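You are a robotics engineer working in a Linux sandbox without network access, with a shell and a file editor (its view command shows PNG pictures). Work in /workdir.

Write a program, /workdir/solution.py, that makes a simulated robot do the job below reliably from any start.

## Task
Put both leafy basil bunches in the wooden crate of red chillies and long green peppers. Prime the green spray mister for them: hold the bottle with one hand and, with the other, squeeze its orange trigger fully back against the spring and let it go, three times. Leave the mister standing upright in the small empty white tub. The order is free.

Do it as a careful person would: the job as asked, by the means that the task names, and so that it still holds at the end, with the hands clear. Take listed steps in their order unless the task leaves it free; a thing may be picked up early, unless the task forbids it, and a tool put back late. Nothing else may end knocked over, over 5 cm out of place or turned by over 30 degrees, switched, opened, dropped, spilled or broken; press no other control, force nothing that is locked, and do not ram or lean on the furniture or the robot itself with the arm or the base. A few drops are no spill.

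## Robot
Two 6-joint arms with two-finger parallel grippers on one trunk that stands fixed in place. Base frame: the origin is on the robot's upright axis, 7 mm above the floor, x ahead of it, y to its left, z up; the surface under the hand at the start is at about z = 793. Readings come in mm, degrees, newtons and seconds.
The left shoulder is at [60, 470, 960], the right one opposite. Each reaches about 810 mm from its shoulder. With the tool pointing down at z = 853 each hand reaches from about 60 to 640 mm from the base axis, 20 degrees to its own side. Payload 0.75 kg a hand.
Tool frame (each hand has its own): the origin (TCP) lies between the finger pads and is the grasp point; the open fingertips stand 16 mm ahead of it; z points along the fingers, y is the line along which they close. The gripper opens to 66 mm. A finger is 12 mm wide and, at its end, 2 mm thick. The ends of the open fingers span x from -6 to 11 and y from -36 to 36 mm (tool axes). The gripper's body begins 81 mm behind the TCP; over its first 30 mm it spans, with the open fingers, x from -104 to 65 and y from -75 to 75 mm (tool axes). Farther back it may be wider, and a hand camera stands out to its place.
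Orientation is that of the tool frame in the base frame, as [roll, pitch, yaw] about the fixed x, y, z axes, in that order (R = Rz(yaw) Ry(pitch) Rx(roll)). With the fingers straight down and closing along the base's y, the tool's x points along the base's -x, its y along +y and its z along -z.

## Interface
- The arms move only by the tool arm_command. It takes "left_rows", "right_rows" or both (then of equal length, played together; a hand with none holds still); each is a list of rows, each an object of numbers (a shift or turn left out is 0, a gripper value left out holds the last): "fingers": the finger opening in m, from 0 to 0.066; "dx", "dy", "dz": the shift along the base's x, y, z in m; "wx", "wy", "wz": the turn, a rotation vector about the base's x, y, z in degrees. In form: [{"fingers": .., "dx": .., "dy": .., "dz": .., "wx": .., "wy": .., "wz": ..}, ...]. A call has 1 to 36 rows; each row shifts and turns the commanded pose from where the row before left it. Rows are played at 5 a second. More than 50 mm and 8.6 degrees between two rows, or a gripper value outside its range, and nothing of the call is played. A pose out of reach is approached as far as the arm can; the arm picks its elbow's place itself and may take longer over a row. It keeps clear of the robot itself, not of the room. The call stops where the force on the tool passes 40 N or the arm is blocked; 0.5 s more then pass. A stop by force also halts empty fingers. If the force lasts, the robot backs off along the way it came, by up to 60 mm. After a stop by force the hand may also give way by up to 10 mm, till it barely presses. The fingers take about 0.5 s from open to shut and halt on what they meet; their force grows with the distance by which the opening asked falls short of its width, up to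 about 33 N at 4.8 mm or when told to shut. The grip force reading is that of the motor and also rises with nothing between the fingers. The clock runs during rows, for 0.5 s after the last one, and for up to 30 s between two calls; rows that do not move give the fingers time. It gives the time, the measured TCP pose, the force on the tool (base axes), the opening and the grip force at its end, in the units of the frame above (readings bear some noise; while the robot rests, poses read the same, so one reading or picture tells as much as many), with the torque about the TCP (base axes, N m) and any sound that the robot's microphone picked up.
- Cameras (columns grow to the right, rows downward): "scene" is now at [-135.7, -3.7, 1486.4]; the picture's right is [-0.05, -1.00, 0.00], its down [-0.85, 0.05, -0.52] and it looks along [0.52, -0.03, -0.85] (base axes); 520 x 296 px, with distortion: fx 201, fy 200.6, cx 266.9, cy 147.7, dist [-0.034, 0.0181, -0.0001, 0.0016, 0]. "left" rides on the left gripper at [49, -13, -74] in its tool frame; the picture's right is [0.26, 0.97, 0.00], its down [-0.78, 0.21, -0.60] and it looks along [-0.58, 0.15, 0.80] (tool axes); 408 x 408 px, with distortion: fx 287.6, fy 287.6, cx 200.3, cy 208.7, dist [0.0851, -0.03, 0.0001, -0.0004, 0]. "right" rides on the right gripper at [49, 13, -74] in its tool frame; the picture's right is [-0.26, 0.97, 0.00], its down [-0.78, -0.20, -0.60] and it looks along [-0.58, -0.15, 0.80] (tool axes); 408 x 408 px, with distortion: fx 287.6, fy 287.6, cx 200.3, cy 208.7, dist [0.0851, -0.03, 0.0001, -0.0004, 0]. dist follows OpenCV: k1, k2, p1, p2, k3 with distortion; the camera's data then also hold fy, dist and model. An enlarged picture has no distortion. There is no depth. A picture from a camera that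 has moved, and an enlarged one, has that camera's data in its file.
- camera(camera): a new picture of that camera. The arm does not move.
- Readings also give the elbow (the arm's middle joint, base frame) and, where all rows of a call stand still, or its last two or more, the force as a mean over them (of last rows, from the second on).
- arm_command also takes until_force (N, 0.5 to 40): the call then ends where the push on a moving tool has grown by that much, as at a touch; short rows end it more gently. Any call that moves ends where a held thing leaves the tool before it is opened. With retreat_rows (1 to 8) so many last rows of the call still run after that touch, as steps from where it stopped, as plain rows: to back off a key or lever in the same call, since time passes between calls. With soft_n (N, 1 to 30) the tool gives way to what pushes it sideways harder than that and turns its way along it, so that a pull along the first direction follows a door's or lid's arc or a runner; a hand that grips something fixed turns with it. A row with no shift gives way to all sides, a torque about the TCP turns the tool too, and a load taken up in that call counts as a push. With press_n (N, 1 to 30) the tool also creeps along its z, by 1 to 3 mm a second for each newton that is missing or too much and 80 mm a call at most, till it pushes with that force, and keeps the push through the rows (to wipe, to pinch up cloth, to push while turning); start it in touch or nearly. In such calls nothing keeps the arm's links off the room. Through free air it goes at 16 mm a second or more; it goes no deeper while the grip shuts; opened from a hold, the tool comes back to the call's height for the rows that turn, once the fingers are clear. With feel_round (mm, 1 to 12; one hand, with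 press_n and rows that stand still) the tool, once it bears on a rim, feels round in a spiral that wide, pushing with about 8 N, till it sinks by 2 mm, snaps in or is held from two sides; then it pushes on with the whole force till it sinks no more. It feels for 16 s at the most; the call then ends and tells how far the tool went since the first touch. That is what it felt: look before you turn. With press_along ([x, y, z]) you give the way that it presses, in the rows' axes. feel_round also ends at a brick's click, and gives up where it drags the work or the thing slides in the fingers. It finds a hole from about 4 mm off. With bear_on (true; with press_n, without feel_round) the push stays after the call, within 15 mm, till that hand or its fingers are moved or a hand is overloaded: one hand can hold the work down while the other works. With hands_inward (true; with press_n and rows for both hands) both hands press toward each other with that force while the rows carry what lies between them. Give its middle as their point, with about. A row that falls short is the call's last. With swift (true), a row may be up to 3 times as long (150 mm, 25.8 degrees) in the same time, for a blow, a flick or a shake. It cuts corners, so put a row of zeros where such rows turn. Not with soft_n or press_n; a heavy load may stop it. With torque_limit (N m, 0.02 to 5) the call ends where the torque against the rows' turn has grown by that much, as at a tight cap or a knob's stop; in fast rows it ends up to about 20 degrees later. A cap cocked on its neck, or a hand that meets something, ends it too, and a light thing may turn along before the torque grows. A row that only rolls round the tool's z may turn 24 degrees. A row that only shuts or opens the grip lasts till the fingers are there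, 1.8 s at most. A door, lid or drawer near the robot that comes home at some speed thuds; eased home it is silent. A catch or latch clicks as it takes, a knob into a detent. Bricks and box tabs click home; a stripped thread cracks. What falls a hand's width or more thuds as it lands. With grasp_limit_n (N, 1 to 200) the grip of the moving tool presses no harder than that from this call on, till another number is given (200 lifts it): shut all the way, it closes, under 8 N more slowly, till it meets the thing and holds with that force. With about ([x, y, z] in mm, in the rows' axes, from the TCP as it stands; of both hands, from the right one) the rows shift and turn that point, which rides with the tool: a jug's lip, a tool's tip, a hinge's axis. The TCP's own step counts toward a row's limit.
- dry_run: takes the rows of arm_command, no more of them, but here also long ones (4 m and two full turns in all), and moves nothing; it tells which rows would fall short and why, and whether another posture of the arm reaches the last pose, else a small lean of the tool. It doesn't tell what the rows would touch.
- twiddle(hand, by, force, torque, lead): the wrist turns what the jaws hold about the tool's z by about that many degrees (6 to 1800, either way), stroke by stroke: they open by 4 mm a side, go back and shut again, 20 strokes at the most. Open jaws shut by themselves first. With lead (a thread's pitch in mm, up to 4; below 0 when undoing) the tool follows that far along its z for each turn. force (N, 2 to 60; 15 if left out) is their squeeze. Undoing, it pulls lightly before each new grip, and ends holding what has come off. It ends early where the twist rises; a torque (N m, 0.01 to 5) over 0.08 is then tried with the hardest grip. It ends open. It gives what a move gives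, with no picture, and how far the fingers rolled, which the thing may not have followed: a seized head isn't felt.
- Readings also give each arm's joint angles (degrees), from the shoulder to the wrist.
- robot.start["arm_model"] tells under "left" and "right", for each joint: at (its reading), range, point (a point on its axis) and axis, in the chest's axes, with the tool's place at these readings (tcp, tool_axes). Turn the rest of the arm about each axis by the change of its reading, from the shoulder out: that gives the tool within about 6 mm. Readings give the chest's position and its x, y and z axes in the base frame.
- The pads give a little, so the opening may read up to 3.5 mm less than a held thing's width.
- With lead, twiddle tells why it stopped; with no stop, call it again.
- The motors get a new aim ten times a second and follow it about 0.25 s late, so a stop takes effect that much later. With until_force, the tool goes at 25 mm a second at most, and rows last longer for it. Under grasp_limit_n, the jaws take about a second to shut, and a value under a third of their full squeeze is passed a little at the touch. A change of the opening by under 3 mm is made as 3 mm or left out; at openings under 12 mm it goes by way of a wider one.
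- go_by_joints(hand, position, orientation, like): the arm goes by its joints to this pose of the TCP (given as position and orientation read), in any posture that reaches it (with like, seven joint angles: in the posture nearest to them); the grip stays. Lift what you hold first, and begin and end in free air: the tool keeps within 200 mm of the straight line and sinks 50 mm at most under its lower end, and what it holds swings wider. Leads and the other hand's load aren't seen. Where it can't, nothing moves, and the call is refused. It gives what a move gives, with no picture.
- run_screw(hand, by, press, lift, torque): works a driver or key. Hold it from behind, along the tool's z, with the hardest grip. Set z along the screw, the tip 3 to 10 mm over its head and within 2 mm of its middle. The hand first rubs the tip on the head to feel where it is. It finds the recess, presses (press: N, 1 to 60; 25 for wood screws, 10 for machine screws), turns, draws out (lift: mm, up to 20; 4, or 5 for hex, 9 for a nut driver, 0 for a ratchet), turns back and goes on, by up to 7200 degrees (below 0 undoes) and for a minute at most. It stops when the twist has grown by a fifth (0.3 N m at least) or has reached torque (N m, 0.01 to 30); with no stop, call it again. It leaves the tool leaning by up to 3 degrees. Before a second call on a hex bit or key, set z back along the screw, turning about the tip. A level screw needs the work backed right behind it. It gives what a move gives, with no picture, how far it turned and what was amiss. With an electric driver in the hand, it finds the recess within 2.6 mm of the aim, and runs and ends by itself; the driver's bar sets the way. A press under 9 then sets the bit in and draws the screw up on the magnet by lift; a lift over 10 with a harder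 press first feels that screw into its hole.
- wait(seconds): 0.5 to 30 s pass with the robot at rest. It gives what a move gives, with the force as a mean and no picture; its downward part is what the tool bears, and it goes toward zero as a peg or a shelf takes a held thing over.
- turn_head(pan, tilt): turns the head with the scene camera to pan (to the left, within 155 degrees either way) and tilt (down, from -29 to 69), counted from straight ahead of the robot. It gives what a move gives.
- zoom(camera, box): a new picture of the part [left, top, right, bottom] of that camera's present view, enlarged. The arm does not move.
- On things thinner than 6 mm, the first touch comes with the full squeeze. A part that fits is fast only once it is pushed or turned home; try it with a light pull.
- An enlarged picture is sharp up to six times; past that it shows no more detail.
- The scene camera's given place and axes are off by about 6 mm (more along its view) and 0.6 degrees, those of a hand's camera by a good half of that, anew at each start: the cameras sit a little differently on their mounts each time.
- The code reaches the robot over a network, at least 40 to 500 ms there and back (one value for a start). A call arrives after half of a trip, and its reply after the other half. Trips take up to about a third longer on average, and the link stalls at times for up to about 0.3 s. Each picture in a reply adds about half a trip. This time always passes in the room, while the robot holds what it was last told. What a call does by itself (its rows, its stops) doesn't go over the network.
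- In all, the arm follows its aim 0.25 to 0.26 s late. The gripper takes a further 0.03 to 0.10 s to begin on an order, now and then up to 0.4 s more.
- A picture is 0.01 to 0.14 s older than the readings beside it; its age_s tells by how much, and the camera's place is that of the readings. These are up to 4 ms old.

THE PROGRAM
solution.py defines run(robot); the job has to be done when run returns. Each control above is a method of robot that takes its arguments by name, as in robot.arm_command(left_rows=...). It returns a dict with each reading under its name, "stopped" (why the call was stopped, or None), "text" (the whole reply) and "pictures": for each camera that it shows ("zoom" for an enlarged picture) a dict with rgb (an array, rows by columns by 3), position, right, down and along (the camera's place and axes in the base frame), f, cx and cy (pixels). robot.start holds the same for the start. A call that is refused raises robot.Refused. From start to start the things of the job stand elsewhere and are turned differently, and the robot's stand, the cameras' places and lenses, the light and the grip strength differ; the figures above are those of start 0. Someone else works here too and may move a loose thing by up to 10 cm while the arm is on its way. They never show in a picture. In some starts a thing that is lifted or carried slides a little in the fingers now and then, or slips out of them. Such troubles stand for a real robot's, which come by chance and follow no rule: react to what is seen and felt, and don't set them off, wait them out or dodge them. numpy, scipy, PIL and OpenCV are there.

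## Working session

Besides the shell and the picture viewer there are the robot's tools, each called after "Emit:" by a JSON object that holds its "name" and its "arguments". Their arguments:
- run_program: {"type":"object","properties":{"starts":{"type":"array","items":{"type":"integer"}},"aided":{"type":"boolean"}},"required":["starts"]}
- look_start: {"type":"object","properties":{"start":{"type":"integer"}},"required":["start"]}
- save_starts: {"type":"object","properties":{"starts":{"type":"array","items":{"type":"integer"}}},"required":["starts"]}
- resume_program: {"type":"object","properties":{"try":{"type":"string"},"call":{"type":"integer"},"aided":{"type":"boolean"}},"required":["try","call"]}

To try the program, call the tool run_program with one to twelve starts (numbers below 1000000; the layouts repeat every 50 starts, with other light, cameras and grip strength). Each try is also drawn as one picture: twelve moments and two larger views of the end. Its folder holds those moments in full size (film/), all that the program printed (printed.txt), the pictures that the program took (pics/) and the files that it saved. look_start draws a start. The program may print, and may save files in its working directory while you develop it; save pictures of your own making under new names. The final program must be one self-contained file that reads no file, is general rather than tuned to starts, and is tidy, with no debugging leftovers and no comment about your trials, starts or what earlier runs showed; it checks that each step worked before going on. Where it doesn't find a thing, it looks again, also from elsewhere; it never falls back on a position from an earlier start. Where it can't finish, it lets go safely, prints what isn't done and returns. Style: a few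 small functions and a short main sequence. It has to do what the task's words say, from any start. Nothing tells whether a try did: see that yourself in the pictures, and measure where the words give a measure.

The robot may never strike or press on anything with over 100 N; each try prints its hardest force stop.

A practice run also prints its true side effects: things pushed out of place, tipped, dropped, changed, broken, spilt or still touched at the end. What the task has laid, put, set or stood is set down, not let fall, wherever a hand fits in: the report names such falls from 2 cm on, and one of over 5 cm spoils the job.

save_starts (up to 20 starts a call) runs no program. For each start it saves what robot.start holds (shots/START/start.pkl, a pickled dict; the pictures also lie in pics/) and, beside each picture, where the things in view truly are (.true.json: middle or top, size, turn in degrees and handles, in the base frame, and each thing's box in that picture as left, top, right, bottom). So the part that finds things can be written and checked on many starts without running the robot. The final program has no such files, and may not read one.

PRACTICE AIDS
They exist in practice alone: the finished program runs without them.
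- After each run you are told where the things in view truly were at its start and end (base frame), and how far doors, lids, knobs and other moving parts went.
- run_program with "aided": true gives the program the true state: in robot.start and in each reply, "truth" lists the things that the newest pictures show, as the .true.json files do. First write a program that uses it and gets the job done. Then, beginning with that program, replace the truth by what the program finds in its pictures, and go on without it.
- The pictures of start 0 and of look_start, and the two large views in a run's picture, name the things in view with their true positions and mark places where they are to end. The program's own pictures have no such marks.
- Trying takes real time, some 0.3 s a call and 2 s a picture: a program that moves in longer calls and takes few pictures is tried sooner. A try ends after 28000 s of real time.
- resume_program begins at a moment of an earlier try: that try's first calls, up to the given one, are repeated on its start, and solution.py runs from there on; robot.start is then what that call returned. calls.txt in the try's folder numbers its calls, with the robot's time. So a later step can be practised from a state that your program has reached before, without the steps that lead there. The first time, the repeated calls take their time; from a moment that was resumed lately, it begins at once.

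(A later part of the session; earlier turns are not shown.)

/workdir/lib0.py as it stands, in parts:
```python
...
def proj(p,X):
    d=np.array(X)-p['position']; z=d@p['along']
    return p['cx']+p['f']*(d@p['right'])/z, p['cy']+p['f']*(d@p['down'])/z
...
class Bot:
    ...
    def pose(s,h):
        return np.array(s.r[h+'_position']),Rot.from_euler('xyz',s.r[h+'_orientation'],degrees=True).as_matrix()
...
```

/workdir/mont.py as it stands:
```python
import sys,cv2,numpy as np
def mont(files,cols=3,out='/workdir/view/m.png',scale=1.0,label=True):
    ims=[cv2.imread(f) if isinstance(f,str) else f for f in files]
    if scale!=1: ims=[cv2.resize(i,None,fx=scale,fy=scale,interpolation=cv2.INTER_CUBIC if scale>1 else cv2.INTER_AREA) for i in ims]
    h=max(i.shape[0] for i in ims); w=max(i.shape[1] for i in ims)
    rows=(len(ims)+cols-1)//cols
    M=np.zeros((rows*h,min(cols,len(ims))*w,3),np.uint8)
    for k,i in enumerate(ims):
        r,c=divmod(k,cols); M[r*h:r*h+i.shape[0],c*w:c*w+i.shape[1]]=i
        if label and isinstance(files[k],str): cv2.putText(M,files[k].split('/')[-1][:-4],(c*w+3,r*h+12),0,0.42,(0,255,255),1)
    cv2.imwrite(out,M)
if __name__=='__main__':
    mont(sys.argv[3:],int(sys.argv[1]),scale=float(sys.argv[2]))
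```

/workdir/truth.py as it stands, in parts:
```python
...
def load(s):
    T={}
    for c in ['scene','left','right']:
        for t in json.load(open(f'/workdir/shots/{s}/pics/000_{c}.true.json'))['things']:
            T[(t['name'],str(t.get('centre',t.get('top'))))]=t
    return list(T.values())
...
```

View /workdir/view/m.png

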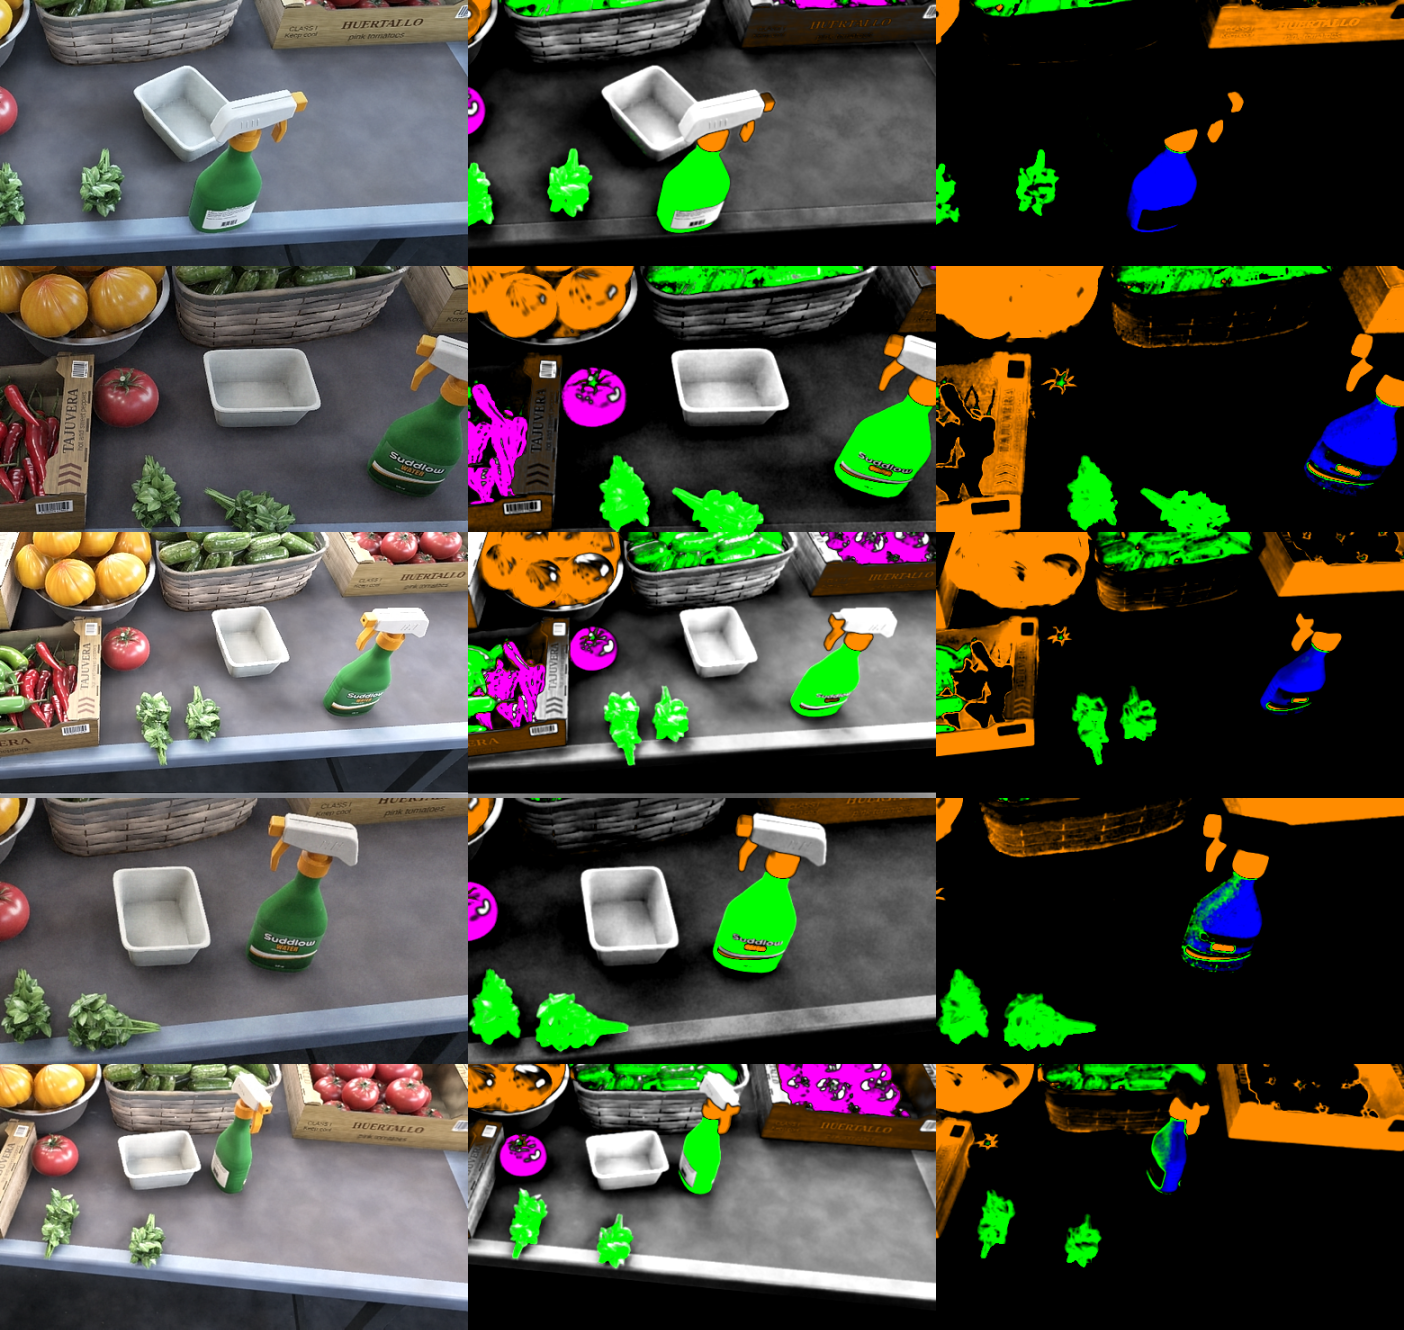

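```bash
cd /workdir; cat > vis.py <<'E'
from collections import namedtuple

import cv2
import numpy as np
from scipy.spatial import ConvexHull
from scipy.spatial.transform import Rotation

GREEN, ORANGE, WHITE, PALE, RED, WOOD = range(6)
Pose = namedtuple("Pose", "at axes")
Part = namedtuple("Part", "colour corners faces")
UP = np.array([0.0, 0.0, 1.0])

def turn(axes, *degrees):
    return Rotation.from_euler(axes, np.squeeze(degrees), degrees=True).as_matrix()

def ramp(value, low, high):
    return np.clip((value - low) / (high - low), 0, 1)

def colours(rgb):
    rgb = cv2.GaussianBlur(rgb.astype(np.float32), (0, 0), 0.7)
    hue = cv2.cvtColor(rgb, cv2.COLOR_RGB2HSV)[..., 0]
    r, g, b = rgb.transpose(2, 0, 1)
    most, least = rgb.max(2), rgb.min(2)
    vivid = (most - least) / (most + 12)
    def near(middle, width):
        return ramp(abs((hue - middle + 180) % 360 - 180), width + 5, width - 3)
    light = least / max(np.percentile(least, 99.5), 120)
    return np.stack([ramp((g - np.maximum(r, b)) / (most + 12), 0.03, 0.25),
                     near(33, 17) * ramp(vivid, 0.2, 0.6) * ramp(r, 30, 70),
                     ramp(light, 0.25, 1.0) * ramp(vivid, 0.4, 0.2),
                     ramp(light, 0.15, 0.75),
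                     near(355, 17) * ramp(vivid, 0.3, 0.5), near(32, 20) * ramp(vivid, 0.1, 0.28)]).astype(np.float32)

def part(colour, *rings):
    hull = ConvexHull(np.vstack(rings))
    return Part(colour, hull.points[hull.vertices], np.unique(hull.equations.round(3), axis=0))

def oval(z, a, b, power=2.0):
    angles = np.linspace(0, 2 * np.pi, 24, endpoint=False)
    circle = np.c_[np.cos(angles), np.sin(angles)]
    return np.c_[np.sign(circle) * abs(circle) ** (2 / power) * (a, b), np.full(24, z)]

def slab(*profile):
    return [(x, side * y, z) for x, y, z in profile for side in (-1, 1)]

class View:
    def __init__(self, picture):
        self.eye = np.array(picture["position"], float)
        self.axes = np.array([picture[name] for name in ("right", "down", "along")], float)
        self.lens = np.array([[picture["f"], 0, picture["cx"]], [0, picture.get("fy", picture["f"]), picture["cy"]], [0, 0, 1]])
        self.rgb = np.ascontiguousarray(picture["rgb"])
        self.size = self.rgb.shape[1::-1]
        if "dist" in picture:
            maps = cv2.initUndistortRectifyMap(self.lens, np.array(picture["dist"], float), None, self.lens, self.size, cv2.CV_32FC1)
            self.rgb = cv2.remap(self.rgb, *maps, cv2.INTER_LINEAR, borderMode=cv2.BORDER_REPLICATE)
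        self.colours = colours(self.rgb)
        self.blurs = {}

    def pixels(self, points):
        seen = (np.asarray(points) - self.eye) @ (self.lens @ self.axes).T
        return seen[..., :2] / np.maximum(seen[..., 2:], 5)

    def on_level(self, pixels, z):
        rays = np.insert(np.asarray(pixels, float), 2, 1, axis=-1) @ np.linalg.inv(self.lens @ self.axes).T
        return self.eye + rays * (z - self.eye[2]) / np.minimum(rays[..., 2:], -1e-3)

    def scale(self, point):
        return self.lens[0, 0] / max((point - self.eye) @ self.axes[2], 30)

    def sample(self, colour, pixels, blur):
        blur = 2 ** (round(2 * np.log2(max(blur, 0.7))) / 2)
        if (colour, blur) not in self.blurs:
            self.blurs[colour, blur] = cv2.GaussianBlur(self.colours[colour], (0, 0), blur)
        return cv2.remap(self.blurs[colour, blur], pixels.astype(np.float32), None, cv2.INTER_LINEAR, borderMode=cv2.BORDER_REPLICATE)

def outline(model, pose, view, gap=4):
    eye = (view.eye - pose.at) @ pose.axes
    edges = []
    for piece in model:
        flat = view.pixels(piece.corners @ pose.axes.T + pose.at)
        ring = cv2.convexHull(flat.astype(np.float32), returnPoints=False).ravel()
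        ring = np.append(ring, ring[0])
        sides = np.diff(flat[ring], axis=0)
        way = np.append(0, np.cumsum(np.hypot(*sides.T)))
        marks = np.arange(0, way[-1], gap * view.scale(piece.corners.mean(0) @ pose.axes.T + pose.at))
        points = np.transpose([np.interp(marks, way, values) for values in piece.corners[ring].T])
        sides = sides[np.searchsorted(way, marks, "right") - 1]
        outward = sides[:, ::-1] * (1, -1) / np.hypot(*sides.T)[:, None]
        shown = np.ones(len(points), bool)
        for other in model:
            if other is not piece:
                slope = (points - eye) @ other.faces[:, :3].T + 1e-9
                meets = -(other.faces[:, :3] @ eye + other.faces[:, 3]) / slope
                enter, leave = np.where(slope < 0, meets, 0).max(1), np.where(slope > 0, meets, 99).min(1)
                shown &= (enter > leave) | ((enter > 0.995) & (other.colour != piece.colour))
        if shown.any():
            edges.append((piece.colour, points[shown], outward[shown]))
    return edges

def contrast(edges, view, places, axes, blur):
    total, count = 0, 0
    for colour, points, outward in edges:
        world = points @ np.swapaxes(axes, -1, -2) + places[:, None]
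        flat = view.pixels(world)
        wide = max(blur * view.scale(world[0].mean(0)), 0.8)
        inside = np.all((flat > 2) & (flat < np.array(view.size) - 3), axis=-1)
        step = view.sample(colour, flat - 1.5 * wide * outward, wide) - view.sample(colour, flat + 1.5 * wide * outward, wide)
        total += (step * inside).sum(1)
        count += inside.mean(0).sum()
    return total / max(count, 30)

def fit(model, view, guess, shift, swing, blurs=(6, 4, 3, 2, 1.4, 1, 0.7)):
    random = np.random.default_rng(0)
    middle = np.mean([piece.corners.mean(0) for piece in model], axis=0)
    spread = np.append(shift, np.radians(swing))
    def posed(steps):
        axes = Rotation.from_rotvec((steps * spread)[..., 3:]).as_matrix() @ guess.axes
        return Pose(guess.at + (steps * spread)[..., :3] + (guess.axes - axes) @ middle, axes)
    best, scatter = np.zeros(6), np.eye(6)
    for blur in blurs:
        edges = outline(model, posed(best), view)
        for _ in range(4):
            steps = random.multivariate_normal(best, scatter, 300)
            merit = contrast(edges, view, *posed(steps), blur) - 0.003 * (steps ** 2).sum(1)
            elite = steps[np.argsort(-merit)[:30]]
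            scatter = 0.25 * scatter + 0.75 * (elite - best).T @ (elite - best) / 30
            best = elite.mean(0)
    return posed(best), float(contrast(edges, view, *posed(best[None]), 1.4)[0])
E
cat > mdl.py <<'E'
from vis import *
P0=dict(a0=37,b0=24,a1=39,b1=26,z2=80,pw=2.4,z3=100,a3=33.5,b3=23,z4=138,r4=13.5,rn=13,zc0=162,zc1=181,rc=16,
 tx=-38,ty=12,tz=180,ux=-20,uz=190,bx=-33,by=13,bz=208,cx=-24,cy=11,cz=221,dx=41,dy=9,dz=224,ex=44,ey=11,ez=220,fx=43,fy=11,fz=200,gy=13,
 nx=60,ny=8,n0=206,n1=222,wy=7,k0=33,k1=42,k2=47,k3=38,k4=44,k5=39,kz=174,kb=155)
def mister(P):
    globals().update(P)
    return [part(GREEN,oval(0,a0,b0,pw),oval(6,a1,b1,pw),oval(z2,a1,b1,pw),oval(z3,a3,b3,pw),oval(z4,r4,r4)),
     part(GREEN,oval(z4-5,rn,rn),oval(zc0,rn,rn)),
     part(ORANGE,oval(zc0,rc,rc),oval(zc1,rc,rc)),
     part(ORANGE,oval(zc1-2,10,10),oval(193,10,10)),
     part(WHITE,slab((ux,gy,uz),(bx,by,bz),(cx,cy,cz),(cx,cy+2,cz-3),(dx,dy,dz),(ex,ey,ez),(fx,fy,fz))),
     part(WHITE,slab((tx,ty,tz),(tx+5,ty,tz),(ux+1,gy,uz+1),(bx,by,bz))),
     part(ORANGE,slab((44,ny,n0),(nx,ny,n0),(nx,ny,n1),(44,ny,n1))),
     part(ORANGE,slab((k0,wy,198),(k1,wy,198),(k2,wy,kz),(k3,wy,kz),(k4,wy,kb),(k5,wy,kb)))]
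def draw(view,model,pose,im=None,col=None):
    im=np.ascontiguousarray(view.rgb[...,::-1]) if im is None else im
    for c,p,n in outline(model,pose,view,2):
        for u in view.pixels(p@pose.axes.T+pose.at):
            if abs(u).max()<5000: cv2.circle(im,tuple((u*16).round().astype(int)),10,col or [(255,0,255),(255,255,0),(0,0,255),(0,255,255),(0,255,0),(255,0,0)][c],-1,cv2.LINE_AA,4)
    return im
def true_mister(T):
    t=T['water mister']; R=turn('z',t['yaw']+180)
    return Pose(np.array([*t['centre'][:2],t['foot_top_z'][0]])-10*R[:,0],R)
def rv(A,B): return Rotation.from_matrix(A@B.T).as_rotvec(degrees=True)
E
cat > t1.py <<'E'
import pickle,time
from mdl import *
from mont import mont
np.set_printoptions(precision=1,suppress=True)
D=pickle.load(open('runs/005_start38/log.pkl','rb'))[-3:]
L=pickle.load(open('runs/007_start10/log.pkl','rb'))
print([(i,l[0]) for i,l in enumerate(L)])
D+=[L[i] for i in (8,9,15,16,18,22,24,25)]
D+=[pickle.load(open(f'runs/009_start{s}/log.pkl','rb'))[3] for s in (1,3,7,8,16,17,31,33,36)]
M=mister(P0); ims=[]; out=[]
for c,p,T,r in D:
    v=View(p); g=true_mister(T); t=time.time()
    sc=c.startswith('scene')
    q,s=fit(M,v,g,(10,10,8),(.7,.7,5) if sc else (4,4,6))
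    print(c,'%.2f'%s,q.at+q.axes[:,2]*170-g.at-[0,0,170],rv(q.axes,g.axes),'%.1f'%(time.time()-t))
    im=draw(v,M,q); ims.append(cv2.resize(im[:,112:408],(408,408)) if sc else im); out.append((p,q))
pickle.dump(out,open('view/cal.pkl','wb'))
mont(ims,5,scale=.8)
E
python3 t1.py
```

```text
[(0, 'scene'), (1, 'left'), (2, 'left'), (3, 'left'), (4, 'left'), (5, 'left'), (6, 'left'), (7, 'scene'), (8, 'right'), (9, 'right'), (10, 'right'), (11, 'right'), (12, 'right'), (13, 'right'), (14, 'right'), (15, 'right'), (16, 'right'), (17, 'scene'), (18, 'right'), (19, 'right'), (20, 'right'), (21, 'scenez'), (22, 'left'), (23, 'scene'), (24, 'left'), (25, 'left'), (26, 'left'), (27, 'scenez'), (28, 'left'), (29, 'scenez'), (30, 'left'), (31, 'scenez'), (32, 'left'), (33, 'left'), (34, 'left'), (35, 'left'), (36, 'left'), (37, 'right'), (38, 'right'), (39, 'scenez'), (40, 'right'), (41, 'scenez')]
left 0.49 [ 0.9 -2.8 -0.3] [-1.2  0.1 -0.5] 0.2
left 0.47 [ 0.6 -4.5 -2.4] [-0.2  0.2  1.9] 0.2
scenez 0.58 [ 4.  -7.3  3.9] [-0.3  0.4  1.9] 0.1
right 0.61 [-5.9  4.7  1.4] [ 2.6  2.  -4.8] 0.1
right 0.65 [-4.5  3.1  1.1] [ 2.6  2.  -5.4] 0.1
right 0.48 [ -4.7  13.3 -15.1] [-0.3  6.2 -4.2] 0.1
right 0.58 [18.5 -0.1  8.4] [ 0.   5.5 -2.3] 0.1
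right 0.67 [ 25.9 -14.6   2.5] [ 5.   5.6 -7.8] 0.2
left 0.56 [ 10.2   2.9 -10.8] [1.1 1.  2. ] 0.1
left 0.53 [ 10.5   5.9 -13.5] [ 1.2  2.1 -0.3] 0.2
left 0.53 [ 11.2   2.4 -10.4] [ 3.5  0.8 -0.1] 0.2
scenez 0.54 [-3.3 -5.8  0.7] [-0.3  0.4  0.8] 0.1
scenez 0.54 [ -5.9 -13.9   0.8] [ 0.  -0.2  0.4] 0.1
scenez 0.60 [ 4.8  7.1 -3.3] [1.3 0.6 0.4] 0.1
scenez 0.53 [ 9.6 -0.2  8.2] [ 0.2 -0.4  0.7] 0.1
scenez 0.57 [ 0.4 -7.6 -2.2] [ 0.5  0.7 -0.1] 0.1
scenez 0.59 [ 1.1 -8.7 11.9] [ 0.1 -0.6  2.5] 0.1
scenez 0.61 [-6.9  2.6 10.6] [ 0.4 -1.1 -1.1] 0.1
scenez 0.56 [  2.8  -2.9 -17.5] [-0.1  0.5 -0.2] 0.1
scenez 0.60 [-0.2  0.1  0.3] [-0.2  0.9  0.7] 0.1
```

View /workdir/view/m.png

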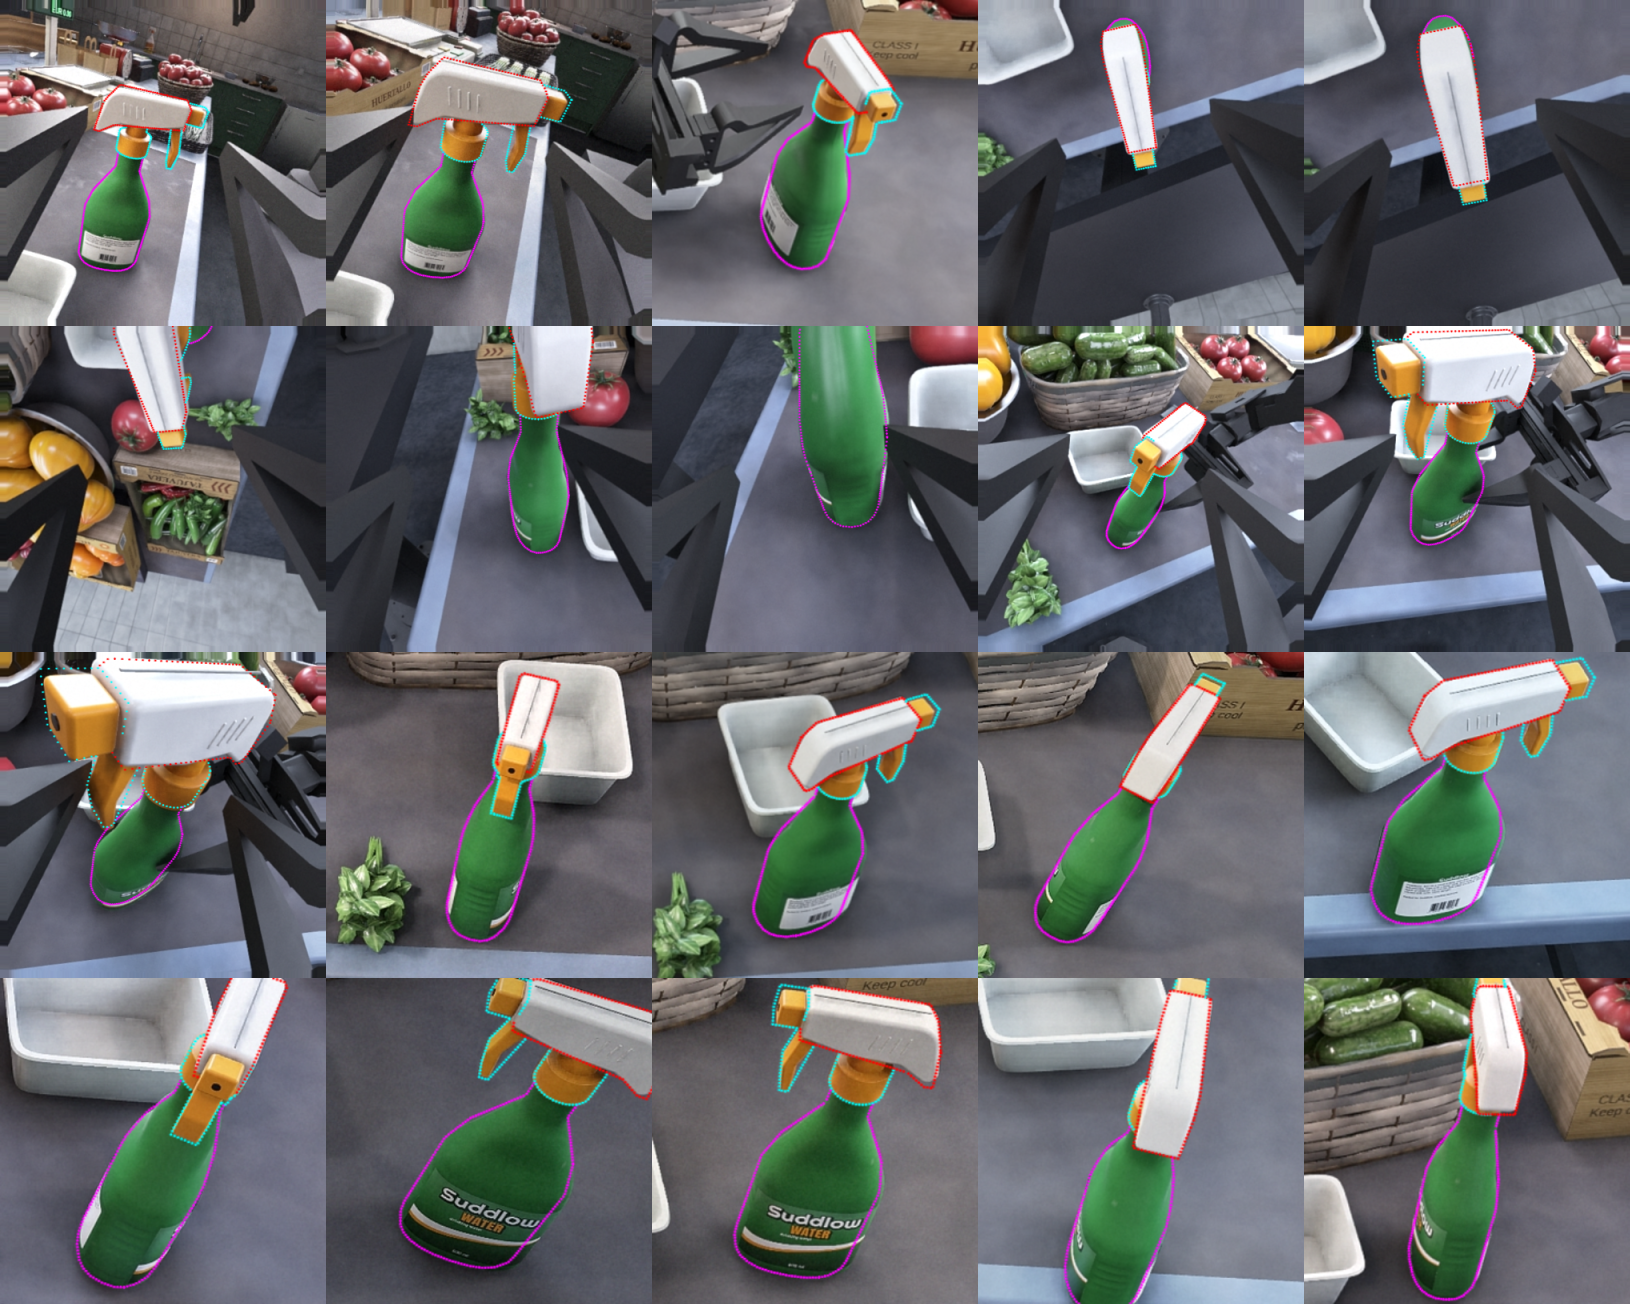

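```bash
cd /workdir; cat > t2.py <<'E'
import pickle,time
from mdl import *
from mont import mont
np.set_printoptions(precision=1,suppress=True)
D=pickle.load(open('view/cal.pkl','rb'))
V=[View(p) for p,q in D]; Q=[q for p,q in D]
P=dict(P0); P.update(a1=39.5,nx=59.5)
def sc(P,bl):
    M=mister(P); return np.mean([contrast(outline(M,q,v,1.5),v,q.at[None],q.axes[None],bl)[0] for v,q in zip(V,Q)])
t0=time.time()
for it,(st,bl) in enumerate([(1,1.2),(1,1),(.7,.8),(.5,.7),(.5,.7),(.5,.7)]):
    s0=sc(P,bl)
    for k in P:
        if k in('b1','nx'): continue
        for d in (st,-st):
            d*=0.1 if k=='pw' else 2 if k in('z2','z3','z4','bz') else 1
            P2=dict(P); P2[k]+=d
            if max(P2['dz'],P2['cz'],P2['ez'])>225: continue
            s=sc(P2,bl)
            if s>s0+1e-4: P,s0=P2,s; break
    M=mister(P)
    Q=[fit(M,v,q,(5,5,5),(2,2,3),(2,1.4,1,1,.7,.7))[0] for v,q in zip(V,Q)]
    print(it,s0,sc(P,bl),time.time()-t0,flush=True)
print({k:round(v,1) for k,v in P.items()})
pickle.dump((P,Q),open('view/cal2.pkl','wb'))
rg=np.random.default_rng(1)
for v,q in list(zip(V,Q))[:14]:
    E=[]
    for i in range(6):
        R=Rotation.from_rotvec(rg.normal(0,2.5,3),degrees=True).as_matrix()@q.axes
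        g=Pose(q.at+(q.axes-R)[:,2]*170+rg.normal(0,6,3),R)
        f,s=fit(M,v,g,(10,10,10),(4,4,6)); E.append(np.r_[f.at+(f.axes-q.axes)[:,2]*170-q.at,rv(f.axes,q.axes),s*100])
    print(np.mean(E,0),np.std(E,0))
E
timeout 570 python3 t2.py
```

```text
0 0.5690479830290983 0.5807961117885566 6.603622913360596
1 0.5660527597383342 0.5767893660789417 13.358598709106445
2 0.5470970222748927 0.5512414155400058 19.916520833969116
3 0.5355727689912737 0.5380673908269553 26.350661277770996
4 0.5421882095352306 0.543311228554393 33.03908848762512
5 0.5453660247278768 0.5456167524773287 39.77984571456909
{'a0': 38, 'b0': 24, 'a1': 41.2, 'b1': 26, 'z2': 80, 'pw': 2.5, 'z3': 95.0, 'a3': 33.0, 'b3': 23, 'z4': 137.0, 'r4': 14.5, 'rn': 13.7, 'zc0': 161.5, 'zc1': 180.2, 'rc': 16.5, 'tx': -38, 'ty': 11.7, 'tz': 181.5, 'ux': -18.3, 'uz': 190.5, 'bx': -33.5, 'by': 11.3, 'bz': 208, 'cx': -23.3, 'cy': 10.5, 'cz': 221, 'dx': 42.7, 'dy': 10.5, 'dz': 224, 'ex': 44.5, 'ey': 12, 'ez': 219.5, 'fx': 42.5, 'fy': 12, 'fz': 202.2, 'gy': 12, 'nx': 59.5, 'ny': 8, 'n0': 206.5, 'n1': 218.8, 'wy': 7, 'k0': 35.5, 'k1': 41, 'k2': 46.5, 'k3': 38, 'k4': 44.0, 'k5': 40, 'kz': 174.5, 'kb': 155}
[-0.1 -0.5  0.1 -2.7  0.1  0.3 55.8] [0.1 1.3 0.2 6.  0.3 0.9 8.3]
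[-0.1 -0.8 -0.2 -5.7  0.8  1.1 49.3] [ 0.2  0.7  0.1  5.7  0.8  1.2 10. ]
[ 0.8 -0.4 -0.8  0.   0.1  0.1 64.4] [0.5 0.2 0.5 0.  0.  0.1 0.6]
[ 0.  -0.   0.   0.   0.  -0.  65.6] [0.  0.  0.  0.  0.  0.  0.5]
[-0.  -0.  -0.   0.   0.  -0.  66.8] [0.  0.  0.  0.  0.  0.  0.5]
[  3.8   9.3 -10.5  -2.8   1.2   1.7  50.4] [1.7 4.2 4.8 1.3 0.6 0.8 5.4]
[ 1.2  4.8 -5.1 -0.9  0.6  1.2 58.9] [0.3 1.  0.7 0.3 0.1 0.3 0.3]
[ -0.4 -13.4  -6.6   5.7  -0.1   0.5  59. ] [1.1 9.2 5.  3.7 0.5 6.4 6.3]
[ 0.  -0.  -0.1  0.  -0.  -0.  58.3] [0.  0.1 0.1 0.  0.  0.  0. ]
[-0.   0.   0.   0.  -0.   0.1 56.7] [0. 0. 0. 0. 0. 0. 0.]
[-0.   0.   0.   0.   0.   0.  58.2] [0.  0.  0.  0.  0.  0.1 0.1]
[ 0.5 -0.2 -0.6  0.   0.  -0.1 57.3] [0.4 0.1 0.4 0.  0.  0.  0. ]
[-0.1  0.   0.1  0.  -0.   0.  61. ] [1.  0.5 1.  0.1 0.1 0.  0.1]
[ 0.4 -0.3 -0.4  0.   0.   0.  61.1] [0.5 0.4 0.6 0.  0.1 0.  0. ]
```

```bash
cd /workdir; cat >> vis.py <<'E'

MISTER = [
    part(GREEN, oval(0, 38, 24, 2.4), oval(6, 40, 26, 2.4), oval(78, 40, 26, 2.4), oval(100, 34, 23, 2.3), oval(138, 14, 14)),
    part(GREEN, oval(133, 13.3, 13.3), oval(162, 13.3, 13.3)),
    part(ORANGE, oval(162, 16.3, 16.3), oval(180, 16.3, 16.3)),
    part(ORANGE, oval(178, 10, 10), oval(193, 10, 10)),
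    part(WHITE, slab((-19, 12, 190.5), (-33.5, 11.5, 208), (-23.5, 12.5, 218), (-23.5, 10.5, 221), (42.5, 10.5, 224),
                     (44.5, 12, 220), (42.5, 12, 202))),
    part(WHITE, slab((-38, 12, 181.5), (-33, 12, 181.5), (-18, 12, 191.5), (-33.5, 11.5, 208))),
    part(ORANGE, slab((44, 8, 206), (59, 8, 206), (59, 8, 220), (44, 8, 220))),
    part(ORANGE, slab((35, 7, 198), (41, 7, 198), (46.5, 7, 174), (44, 7, 155), (40, 7, 155))),
]
def rounded(z, a, b, radius):
    ring = oval(z, radius, radius) @ turn("z", 7.5)
    return ring + np.sign(ring) * (a - radius, b - radius, 0)
TUB = [part(WHITE, rounded(52, 66.5, 51.5, 17), rounded(55, 66.5, 51.5, 17)),
       part(PALE, rounded(0, 54, 39, 12), rounded(52, 63, 48, 14))]
CRATE = [part(WOOD, slab((-121, 182, 0), (121, 182, 0), (121, 182, 82), (-121, 182, 82)))]

def search(model, view, stances, xs, ys):
    """Scans a stretch of the table for the model in any of these stances."""
    near = np.array([(x, y, 0) for x in range(-36, 40, 8) for y in range(-36, 40, 8)])
    seeds = []
    for x in range(xs[0] + 40, xs[1] + 40, 80):
        for y in range(ys[0] + 40, ys[1] + 40, 80):
            for stance in stances:
                pose = Pose(stance.at + (x, y, 0), stance.axes)
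                merit = contrast(outline(model, pose, view, 8), view, pose.at + near, pose.axes[None], 4)
                seeds.append((merit.max(), Pose(pose.at + near[merit.argmax()], pose.axes)))
    seeds.sort(key=lambda seed: -seed[0])
    return max((fit(model, view, pose, (10, 10, 7), (0.5, 0.5, 12)) for _, pose in seeds[:5]), key=lambda found: found[1])
E
cat > t3.py <<'E'
import pickle,time
from mdl import *
from mont import mont
np.set_printoptions(precision=0,suppress=True)
ims=[]
wrap=lambda a,m:(a+m/2)%m-m/2
for s in [1,3,7,8,16,17,21,24,29,31,33,36]:
    c,p,T,r=pickle.load(open(f'runs/009_start{s}/log.pkl','rb'))[1]
    v=View(p); im=None; o=[s]; t0=time.time(); z0=T['water mister']['foot_top_z'][0]
    for M,yaws,tr,m in ((MISTER,range(0,360,30),true_mister(T),360),(TUB,range(0,180,20),Pose(np.r_[T['small serving tub top']['top'][:2],z0],turn('z',T['small serving tub top']['yaw'])),180),(CRATE,range(-12,13,4),Pose(np.r_[T['chilli crate']['centre'][:2],z0],turn('z',T['chilli crate']['yaw']+90)),180)):
        q,sc=search(M,v,[Pose(800*UP,turn('z',a)) for a in yaws],(220,620),(-520,440))
        o+=['| %.2f'%sc,q.at-tr.at,'%.0f'%wrap(rv(q.axes,tr.axes)[2],m)]; im=draw(v,M,q,im)
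    print(*o,'%.1f'%(time.time()-t0)); ims.append(im)
mont(ims,3)
E
python3 t3.py
```

```text
1 | 0.47 [ 1. -7. -4.] 1 | 0.28 [  4. -13.  -1.] -2 | 0.34 [ 14.  -2. -10.] 3 4.0
3 | 0.51 [ -7. -13.   3.] -0 | 0.26 [-21. -10.  19.] -0 | 0.31 [  8. -19.   7.] 3 4.1
7 | 0.57 [ 1. 13.  1.] 0 | 0.35 [-14.  18.  21.] 1 | 0.31 [ 9.  6. 16.] 3 4.0
8 | 0.48 [17. -2.  0.] 0 | 0.19 [ 43.  -8. -12.] 1 | 0.34 [ 28.  43. -12.] 4 4.1
16 | 0.51 [ 1. -7. -2.] 1 | 0.17 [  -8. -157.  -14.] -18 | 0.31 [ 24.   7. -13.] 3 4.1
17 | 0.69 [  6. -11.   7.] -1 | 0.38 [-16.  -3.  30.] 1 | 0.30 [  7. -10.  16.] 3 4.2
21 | 0.59 [ 0. -2.  1.] 1 | 0.32 [-15.   1.  16.] 0 | 0.32 [19.  8. -5.] 3 4.0
24 | 0.51 [-8.  5.  0.] -0 | 0.34 [-17.   7.  15.] -1 | 0.34 [ 25.  14. -16.] 2 4.0
29 | 0.57 [11.  7.  3.] -1 | 0.29 [ 1. 10. 18.] 0 | 0.31 [28. 22. -9.] 3 4.0
31 | 0.59 [-4.  3. 10.] -0 | 0.28 [-20.   4.  29.] -0 | 0.35 [12. 31. -5.] 3 4.1
33 | 0.50 [  2.  -3. -18.] 0 | 0.29 [-18.   5.   3.] 1 | 0.28 [  8. 118. -11.] 3 4.0
36 | 0.55 [-3.  1.  3.] 1 | 0.31 [-17.   2.  16.] 0 | 0.36 [ 12.  34. -16.] 3 4.0
```

View /workdir/view/m.png

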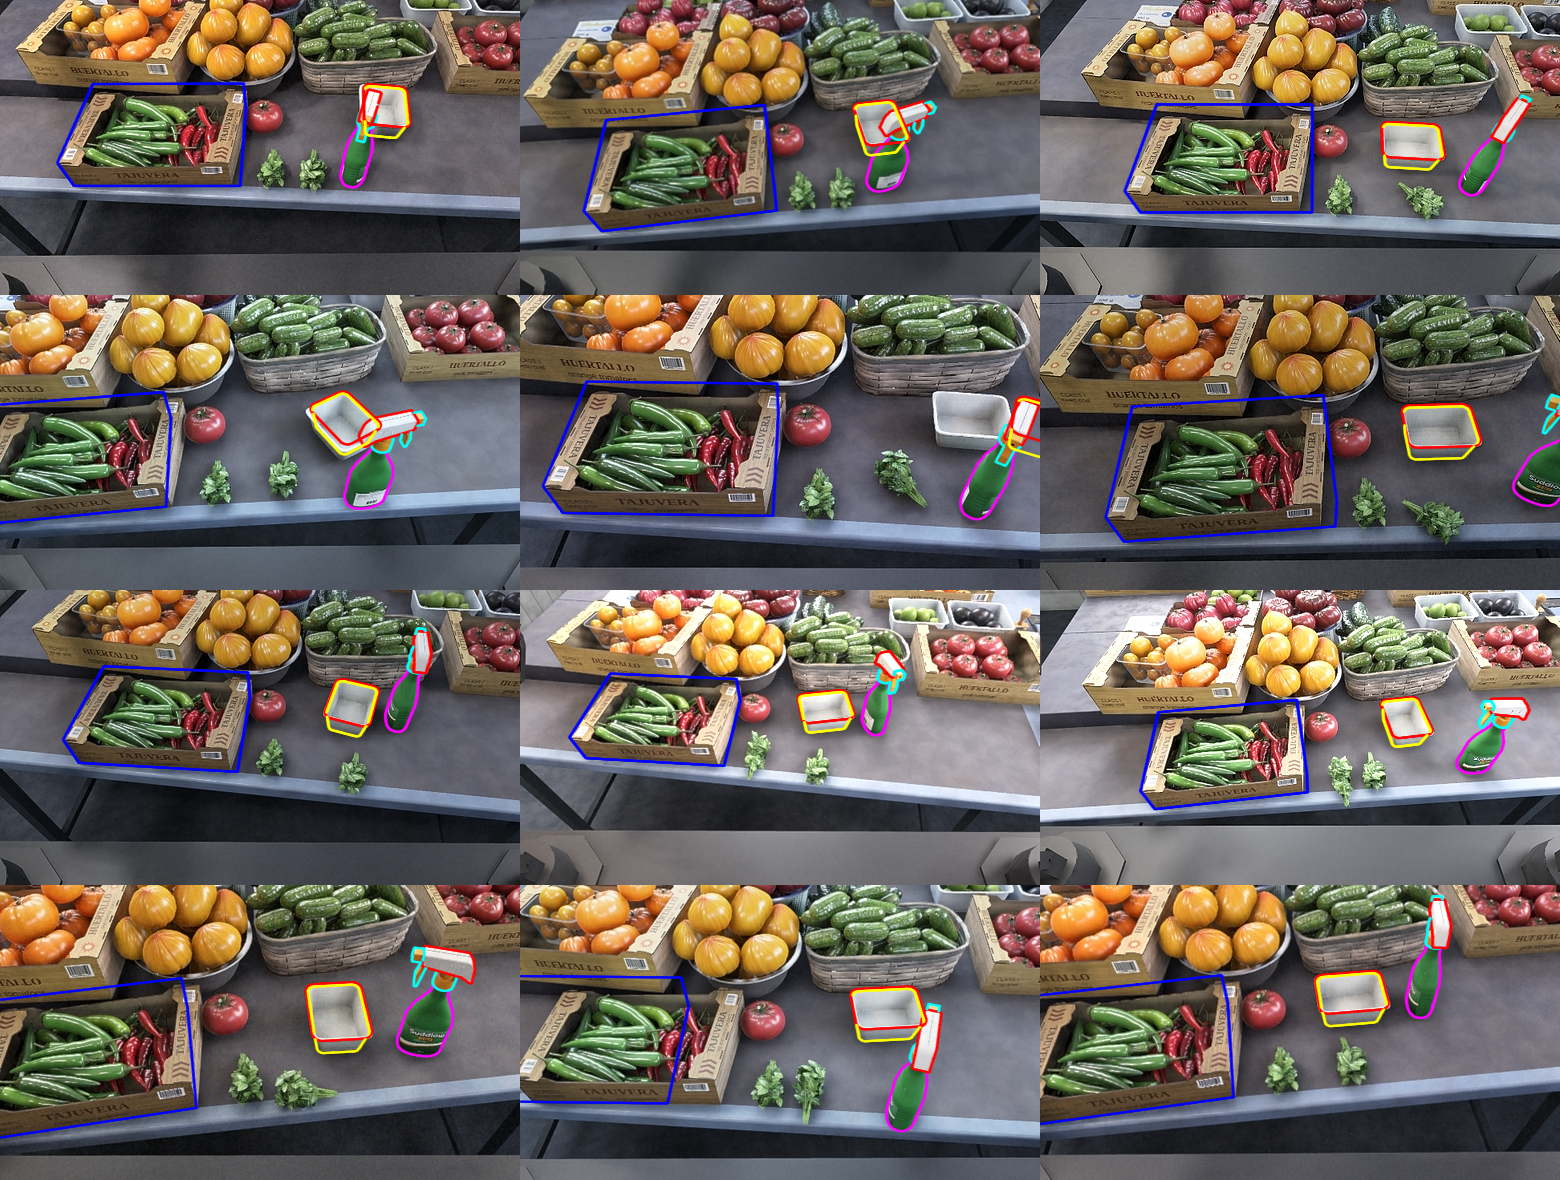

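```bash
cd /workdir
cat > t4.py <<'E'
import pickle,time
from mdl import *
from mont import mont
ims=[]
for s in range(2,7):
  d=pickle.load(open(f'shots/{s}/start.pkl','rb'))
  for h in('left','right'):
    v=View(d['pictures'][h]); R=turn('xyz',*d[h+'_orientation']); p=np.array(d[h+'_position'])
    im=cv2.LUT(np.ascontiguousarray(v.rgb[...,::-1]),(255*(np.arange(256)/255)**.5).astype('u1'))
    for sg in(-1,1):
        for x,y,z,c in[(-6,34,16,(0,0,255)),(6,34,16,(0,255,0)),(6,36,16,(0,255,0)),(11,34,0,(255,0,0)),(-6,34,0,(255,0,255))]:
            u=v.pixels(p+R@[x,sg*y,z]); cv2.circle(im,tuple(u.round().astype(int)),2,c,-1)
    ims.append(im); print(s,h,v.lens[0,0],end=';')
mont(ims[::2]+ims[1::2],5,scale=.85)
E
python3 t4.py
```

```text
2 left 287.6;2 right 287.6;3 left 287.6;3 right 287.6;4 left 287.6;4 right 287.6;5 left 287.6;5 right 287.6;6 left 287.6;6 right 287.6;
```

View /workdir/view/m.png

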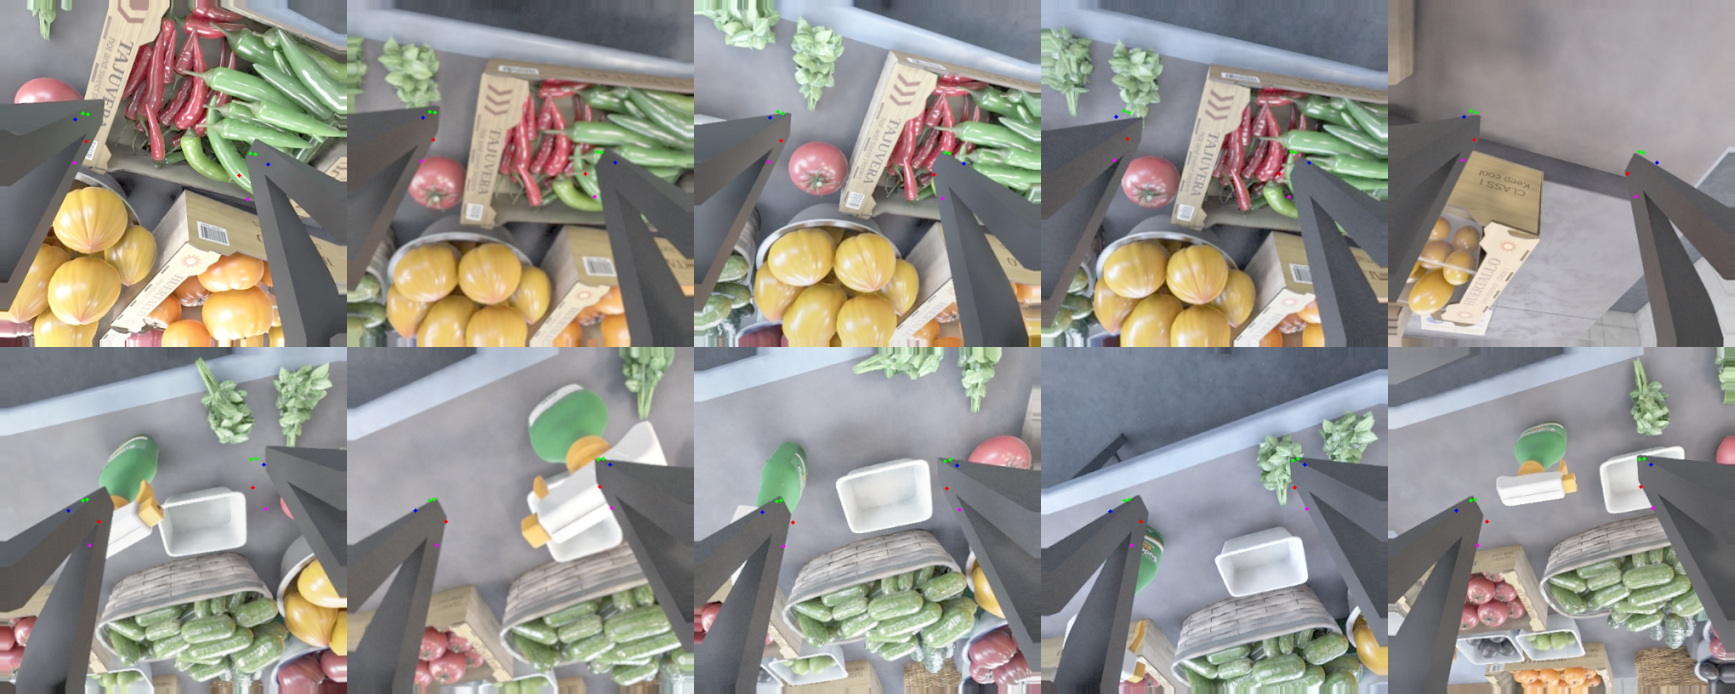

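```bash
cd /workdir; python3 - <<'E'
s=open('vis.py').read()
s=s.replace("GREEN, ORANGE, WHITE, PALE, RED, WOOD = range(6)","GREEN, ORANGE, WHITE, PALE, RED, WOOD, DARK = range(7)")
s=s.replace("ramp(vivid, 0.1, 0.28)])","ramp(vivid, 0.1, 0.28),\n                     ramp(np.log(most + 8), np.log(150), np.log(25))])")
s=s.replace("slab((-121, 182, 0), (121, 182, 0), (121, 182, 82), (-121, 182, 82))","slab((-113, 177, 0), (113, 177, 0), (113, 177, 80), (-113, 177, 80))")
s=s.replace("rounded(52, 66.5, 51.5, 17), rounded(55, 66.5, 51.5, 17)","rounded(51, 67, 52, 13), rounded(55, 67, 52, 13)")
open('vis.py','w').write(s)
E
cat > t5.py <<'E'
import pickle,time
from mdl import *
from mont import mont
np.set_printoptions(precision=1,suppress=True)
V=[];G=[]
for s in range(0,40):
  d=pickle.load(open(f'shots/{s}/start.pkl','rb'))
  for h in('left','right'):
    v=View(d['pictures'][h]); v.colours={DARK:v.colours[DARK].copy()}; V.append(v); G.append(Pose(np.array(d[h+'_position']),turn('xyz',*d[h+'_orientation'])))
P=dict(t0=-5,t1=5,y0=33.5,y1=36,b0=-22,b1=22,yi=40,yo=62)
def fingers(P):
    globals().update(P)
    A=np.array([(x,y,16) for x in(t0,t1) for y in(y0,y1)]+[(x,y,-45) for x in(b0,b1) for y in (yi,yo)])
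    return [part(DARK,A*[1,s,1]) for s in(-1,1)]
def fitall(M): return [fit(M,v,g,(4,4,4),(.3,.3,.3),(3,2,1.4,1,.7,.5)) for v,g in zip(V,G)]
def sc(P,Q,bl):
    M=fingers(P); return np.mean([contrast(outline(M,q,v,2),v,q.at[None],q.axes[None],bl)[0] for v,q in zip(V,Q)])
for it,st in enumerate([2,1,1,1,.5,.5]):
    F=fitall(fingers(P)); E=np.array([(q.at-g.at)@g.axes for (q,s),g in zip(F,G)]); m=np.median(E,0)*[1,0,1]
    print(it,np.mean([s for q,s in F]),np.min([s for q,s in F]),E[::2].mean(0),E[1::2].mean(0),E.std(0),flush=True)
    Q=[Pose(q.at-g.axes@m,q.axes) for (q,s),g in zip(F,G)]
    bl=max(.5,st*.7); s0=sc(P,Q,bl)
    for rep in range(3):
      for k in P:
        for d in(st,-st):
            P2=dict(P); P2[k]+=d*(.5 if k in('t0','t1','y0','y1') else 1); s=sc(P2,Q,bl)
            if s>s0+1e-4: P,s0=P2,s; break
    print(P)
M=fingers(P); F=fitall(M); o=np.argsort([s for q,s in F])
mont([draw(V[i],M,F[i][0],col=(0,0,255)) for i in o[:10]],5,scale=.75)
E
timeout 570 python3 t5.py
```

```text
0 0.33221850657217494 0.16830435253324963 [0.2 0.8 2.9] [1.1 0.7 2.2] [2.6 2.2 2.3]
{'t0': -3.0, 't1': 7.0, 'y0': 34.5, 'y1': 37.0, 'b0': -24, 'b1': 22, 'yi': 40, 'yo': 64}
1 0.348374532438831 0.17346999828632062 [-1.4  1.2  2.7] [-0.4  0.5  1.8] [2.7 2.3 2.7]
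{'t0': -3.0, 't1': 7.0, 'y0': 34.0, 'y1': 38.0, 'b0': -25, 'b1': 21, 'yi': 40, 'yo': 64}
2 0.34711611926988795 0.1778738021850586 [-1.   1.4  2.2] [-0.2  0.2  1.5] [2.8 2.3 2.6]
{'t0': -3.5, 't1': 7.5, 'y0': 34.0, 'y1': 38.0, 'b0': -25, 'b1': 21, 'yi': 40, 'yo': 64}
3 0.35356473994880677 0.1848888397216797 [-1.2  1.3  1.3] [-0.4  0.1  1. ] [2.7 2.2 2.9]
{'t0': -3.5, 't1': 7.0, 'y0': 34.0, 'y1': 39.0, 'b0': -26, 'b1': 21, 'yi': 40, 'yo': 62}
4 0.3492608065334673 0.169280164382037 [-1.   1.5  1.5] [-0.1  0.   0.9] [2.8 2.3 2.8]
{'t0': -3.75, 't1': 7.0, 'y0': 34.0, 'y1': 38.75, 'b0': -26, 'b1': 21, 'yi': 40, 'yo': 62}
5 0.35152253223832447 0.16638943768929745 [-0.8  1.4  1.2] [ 0.  -0.1  0.8] [2.7 2.3 2.7]
{'t0': -3.75, 't1': 7.0, 'y0': 34.0, 'y1': 38.75, 'b0': -26, 'b1': 20.5, 'yi': 40, 'yo': 62.5}
```

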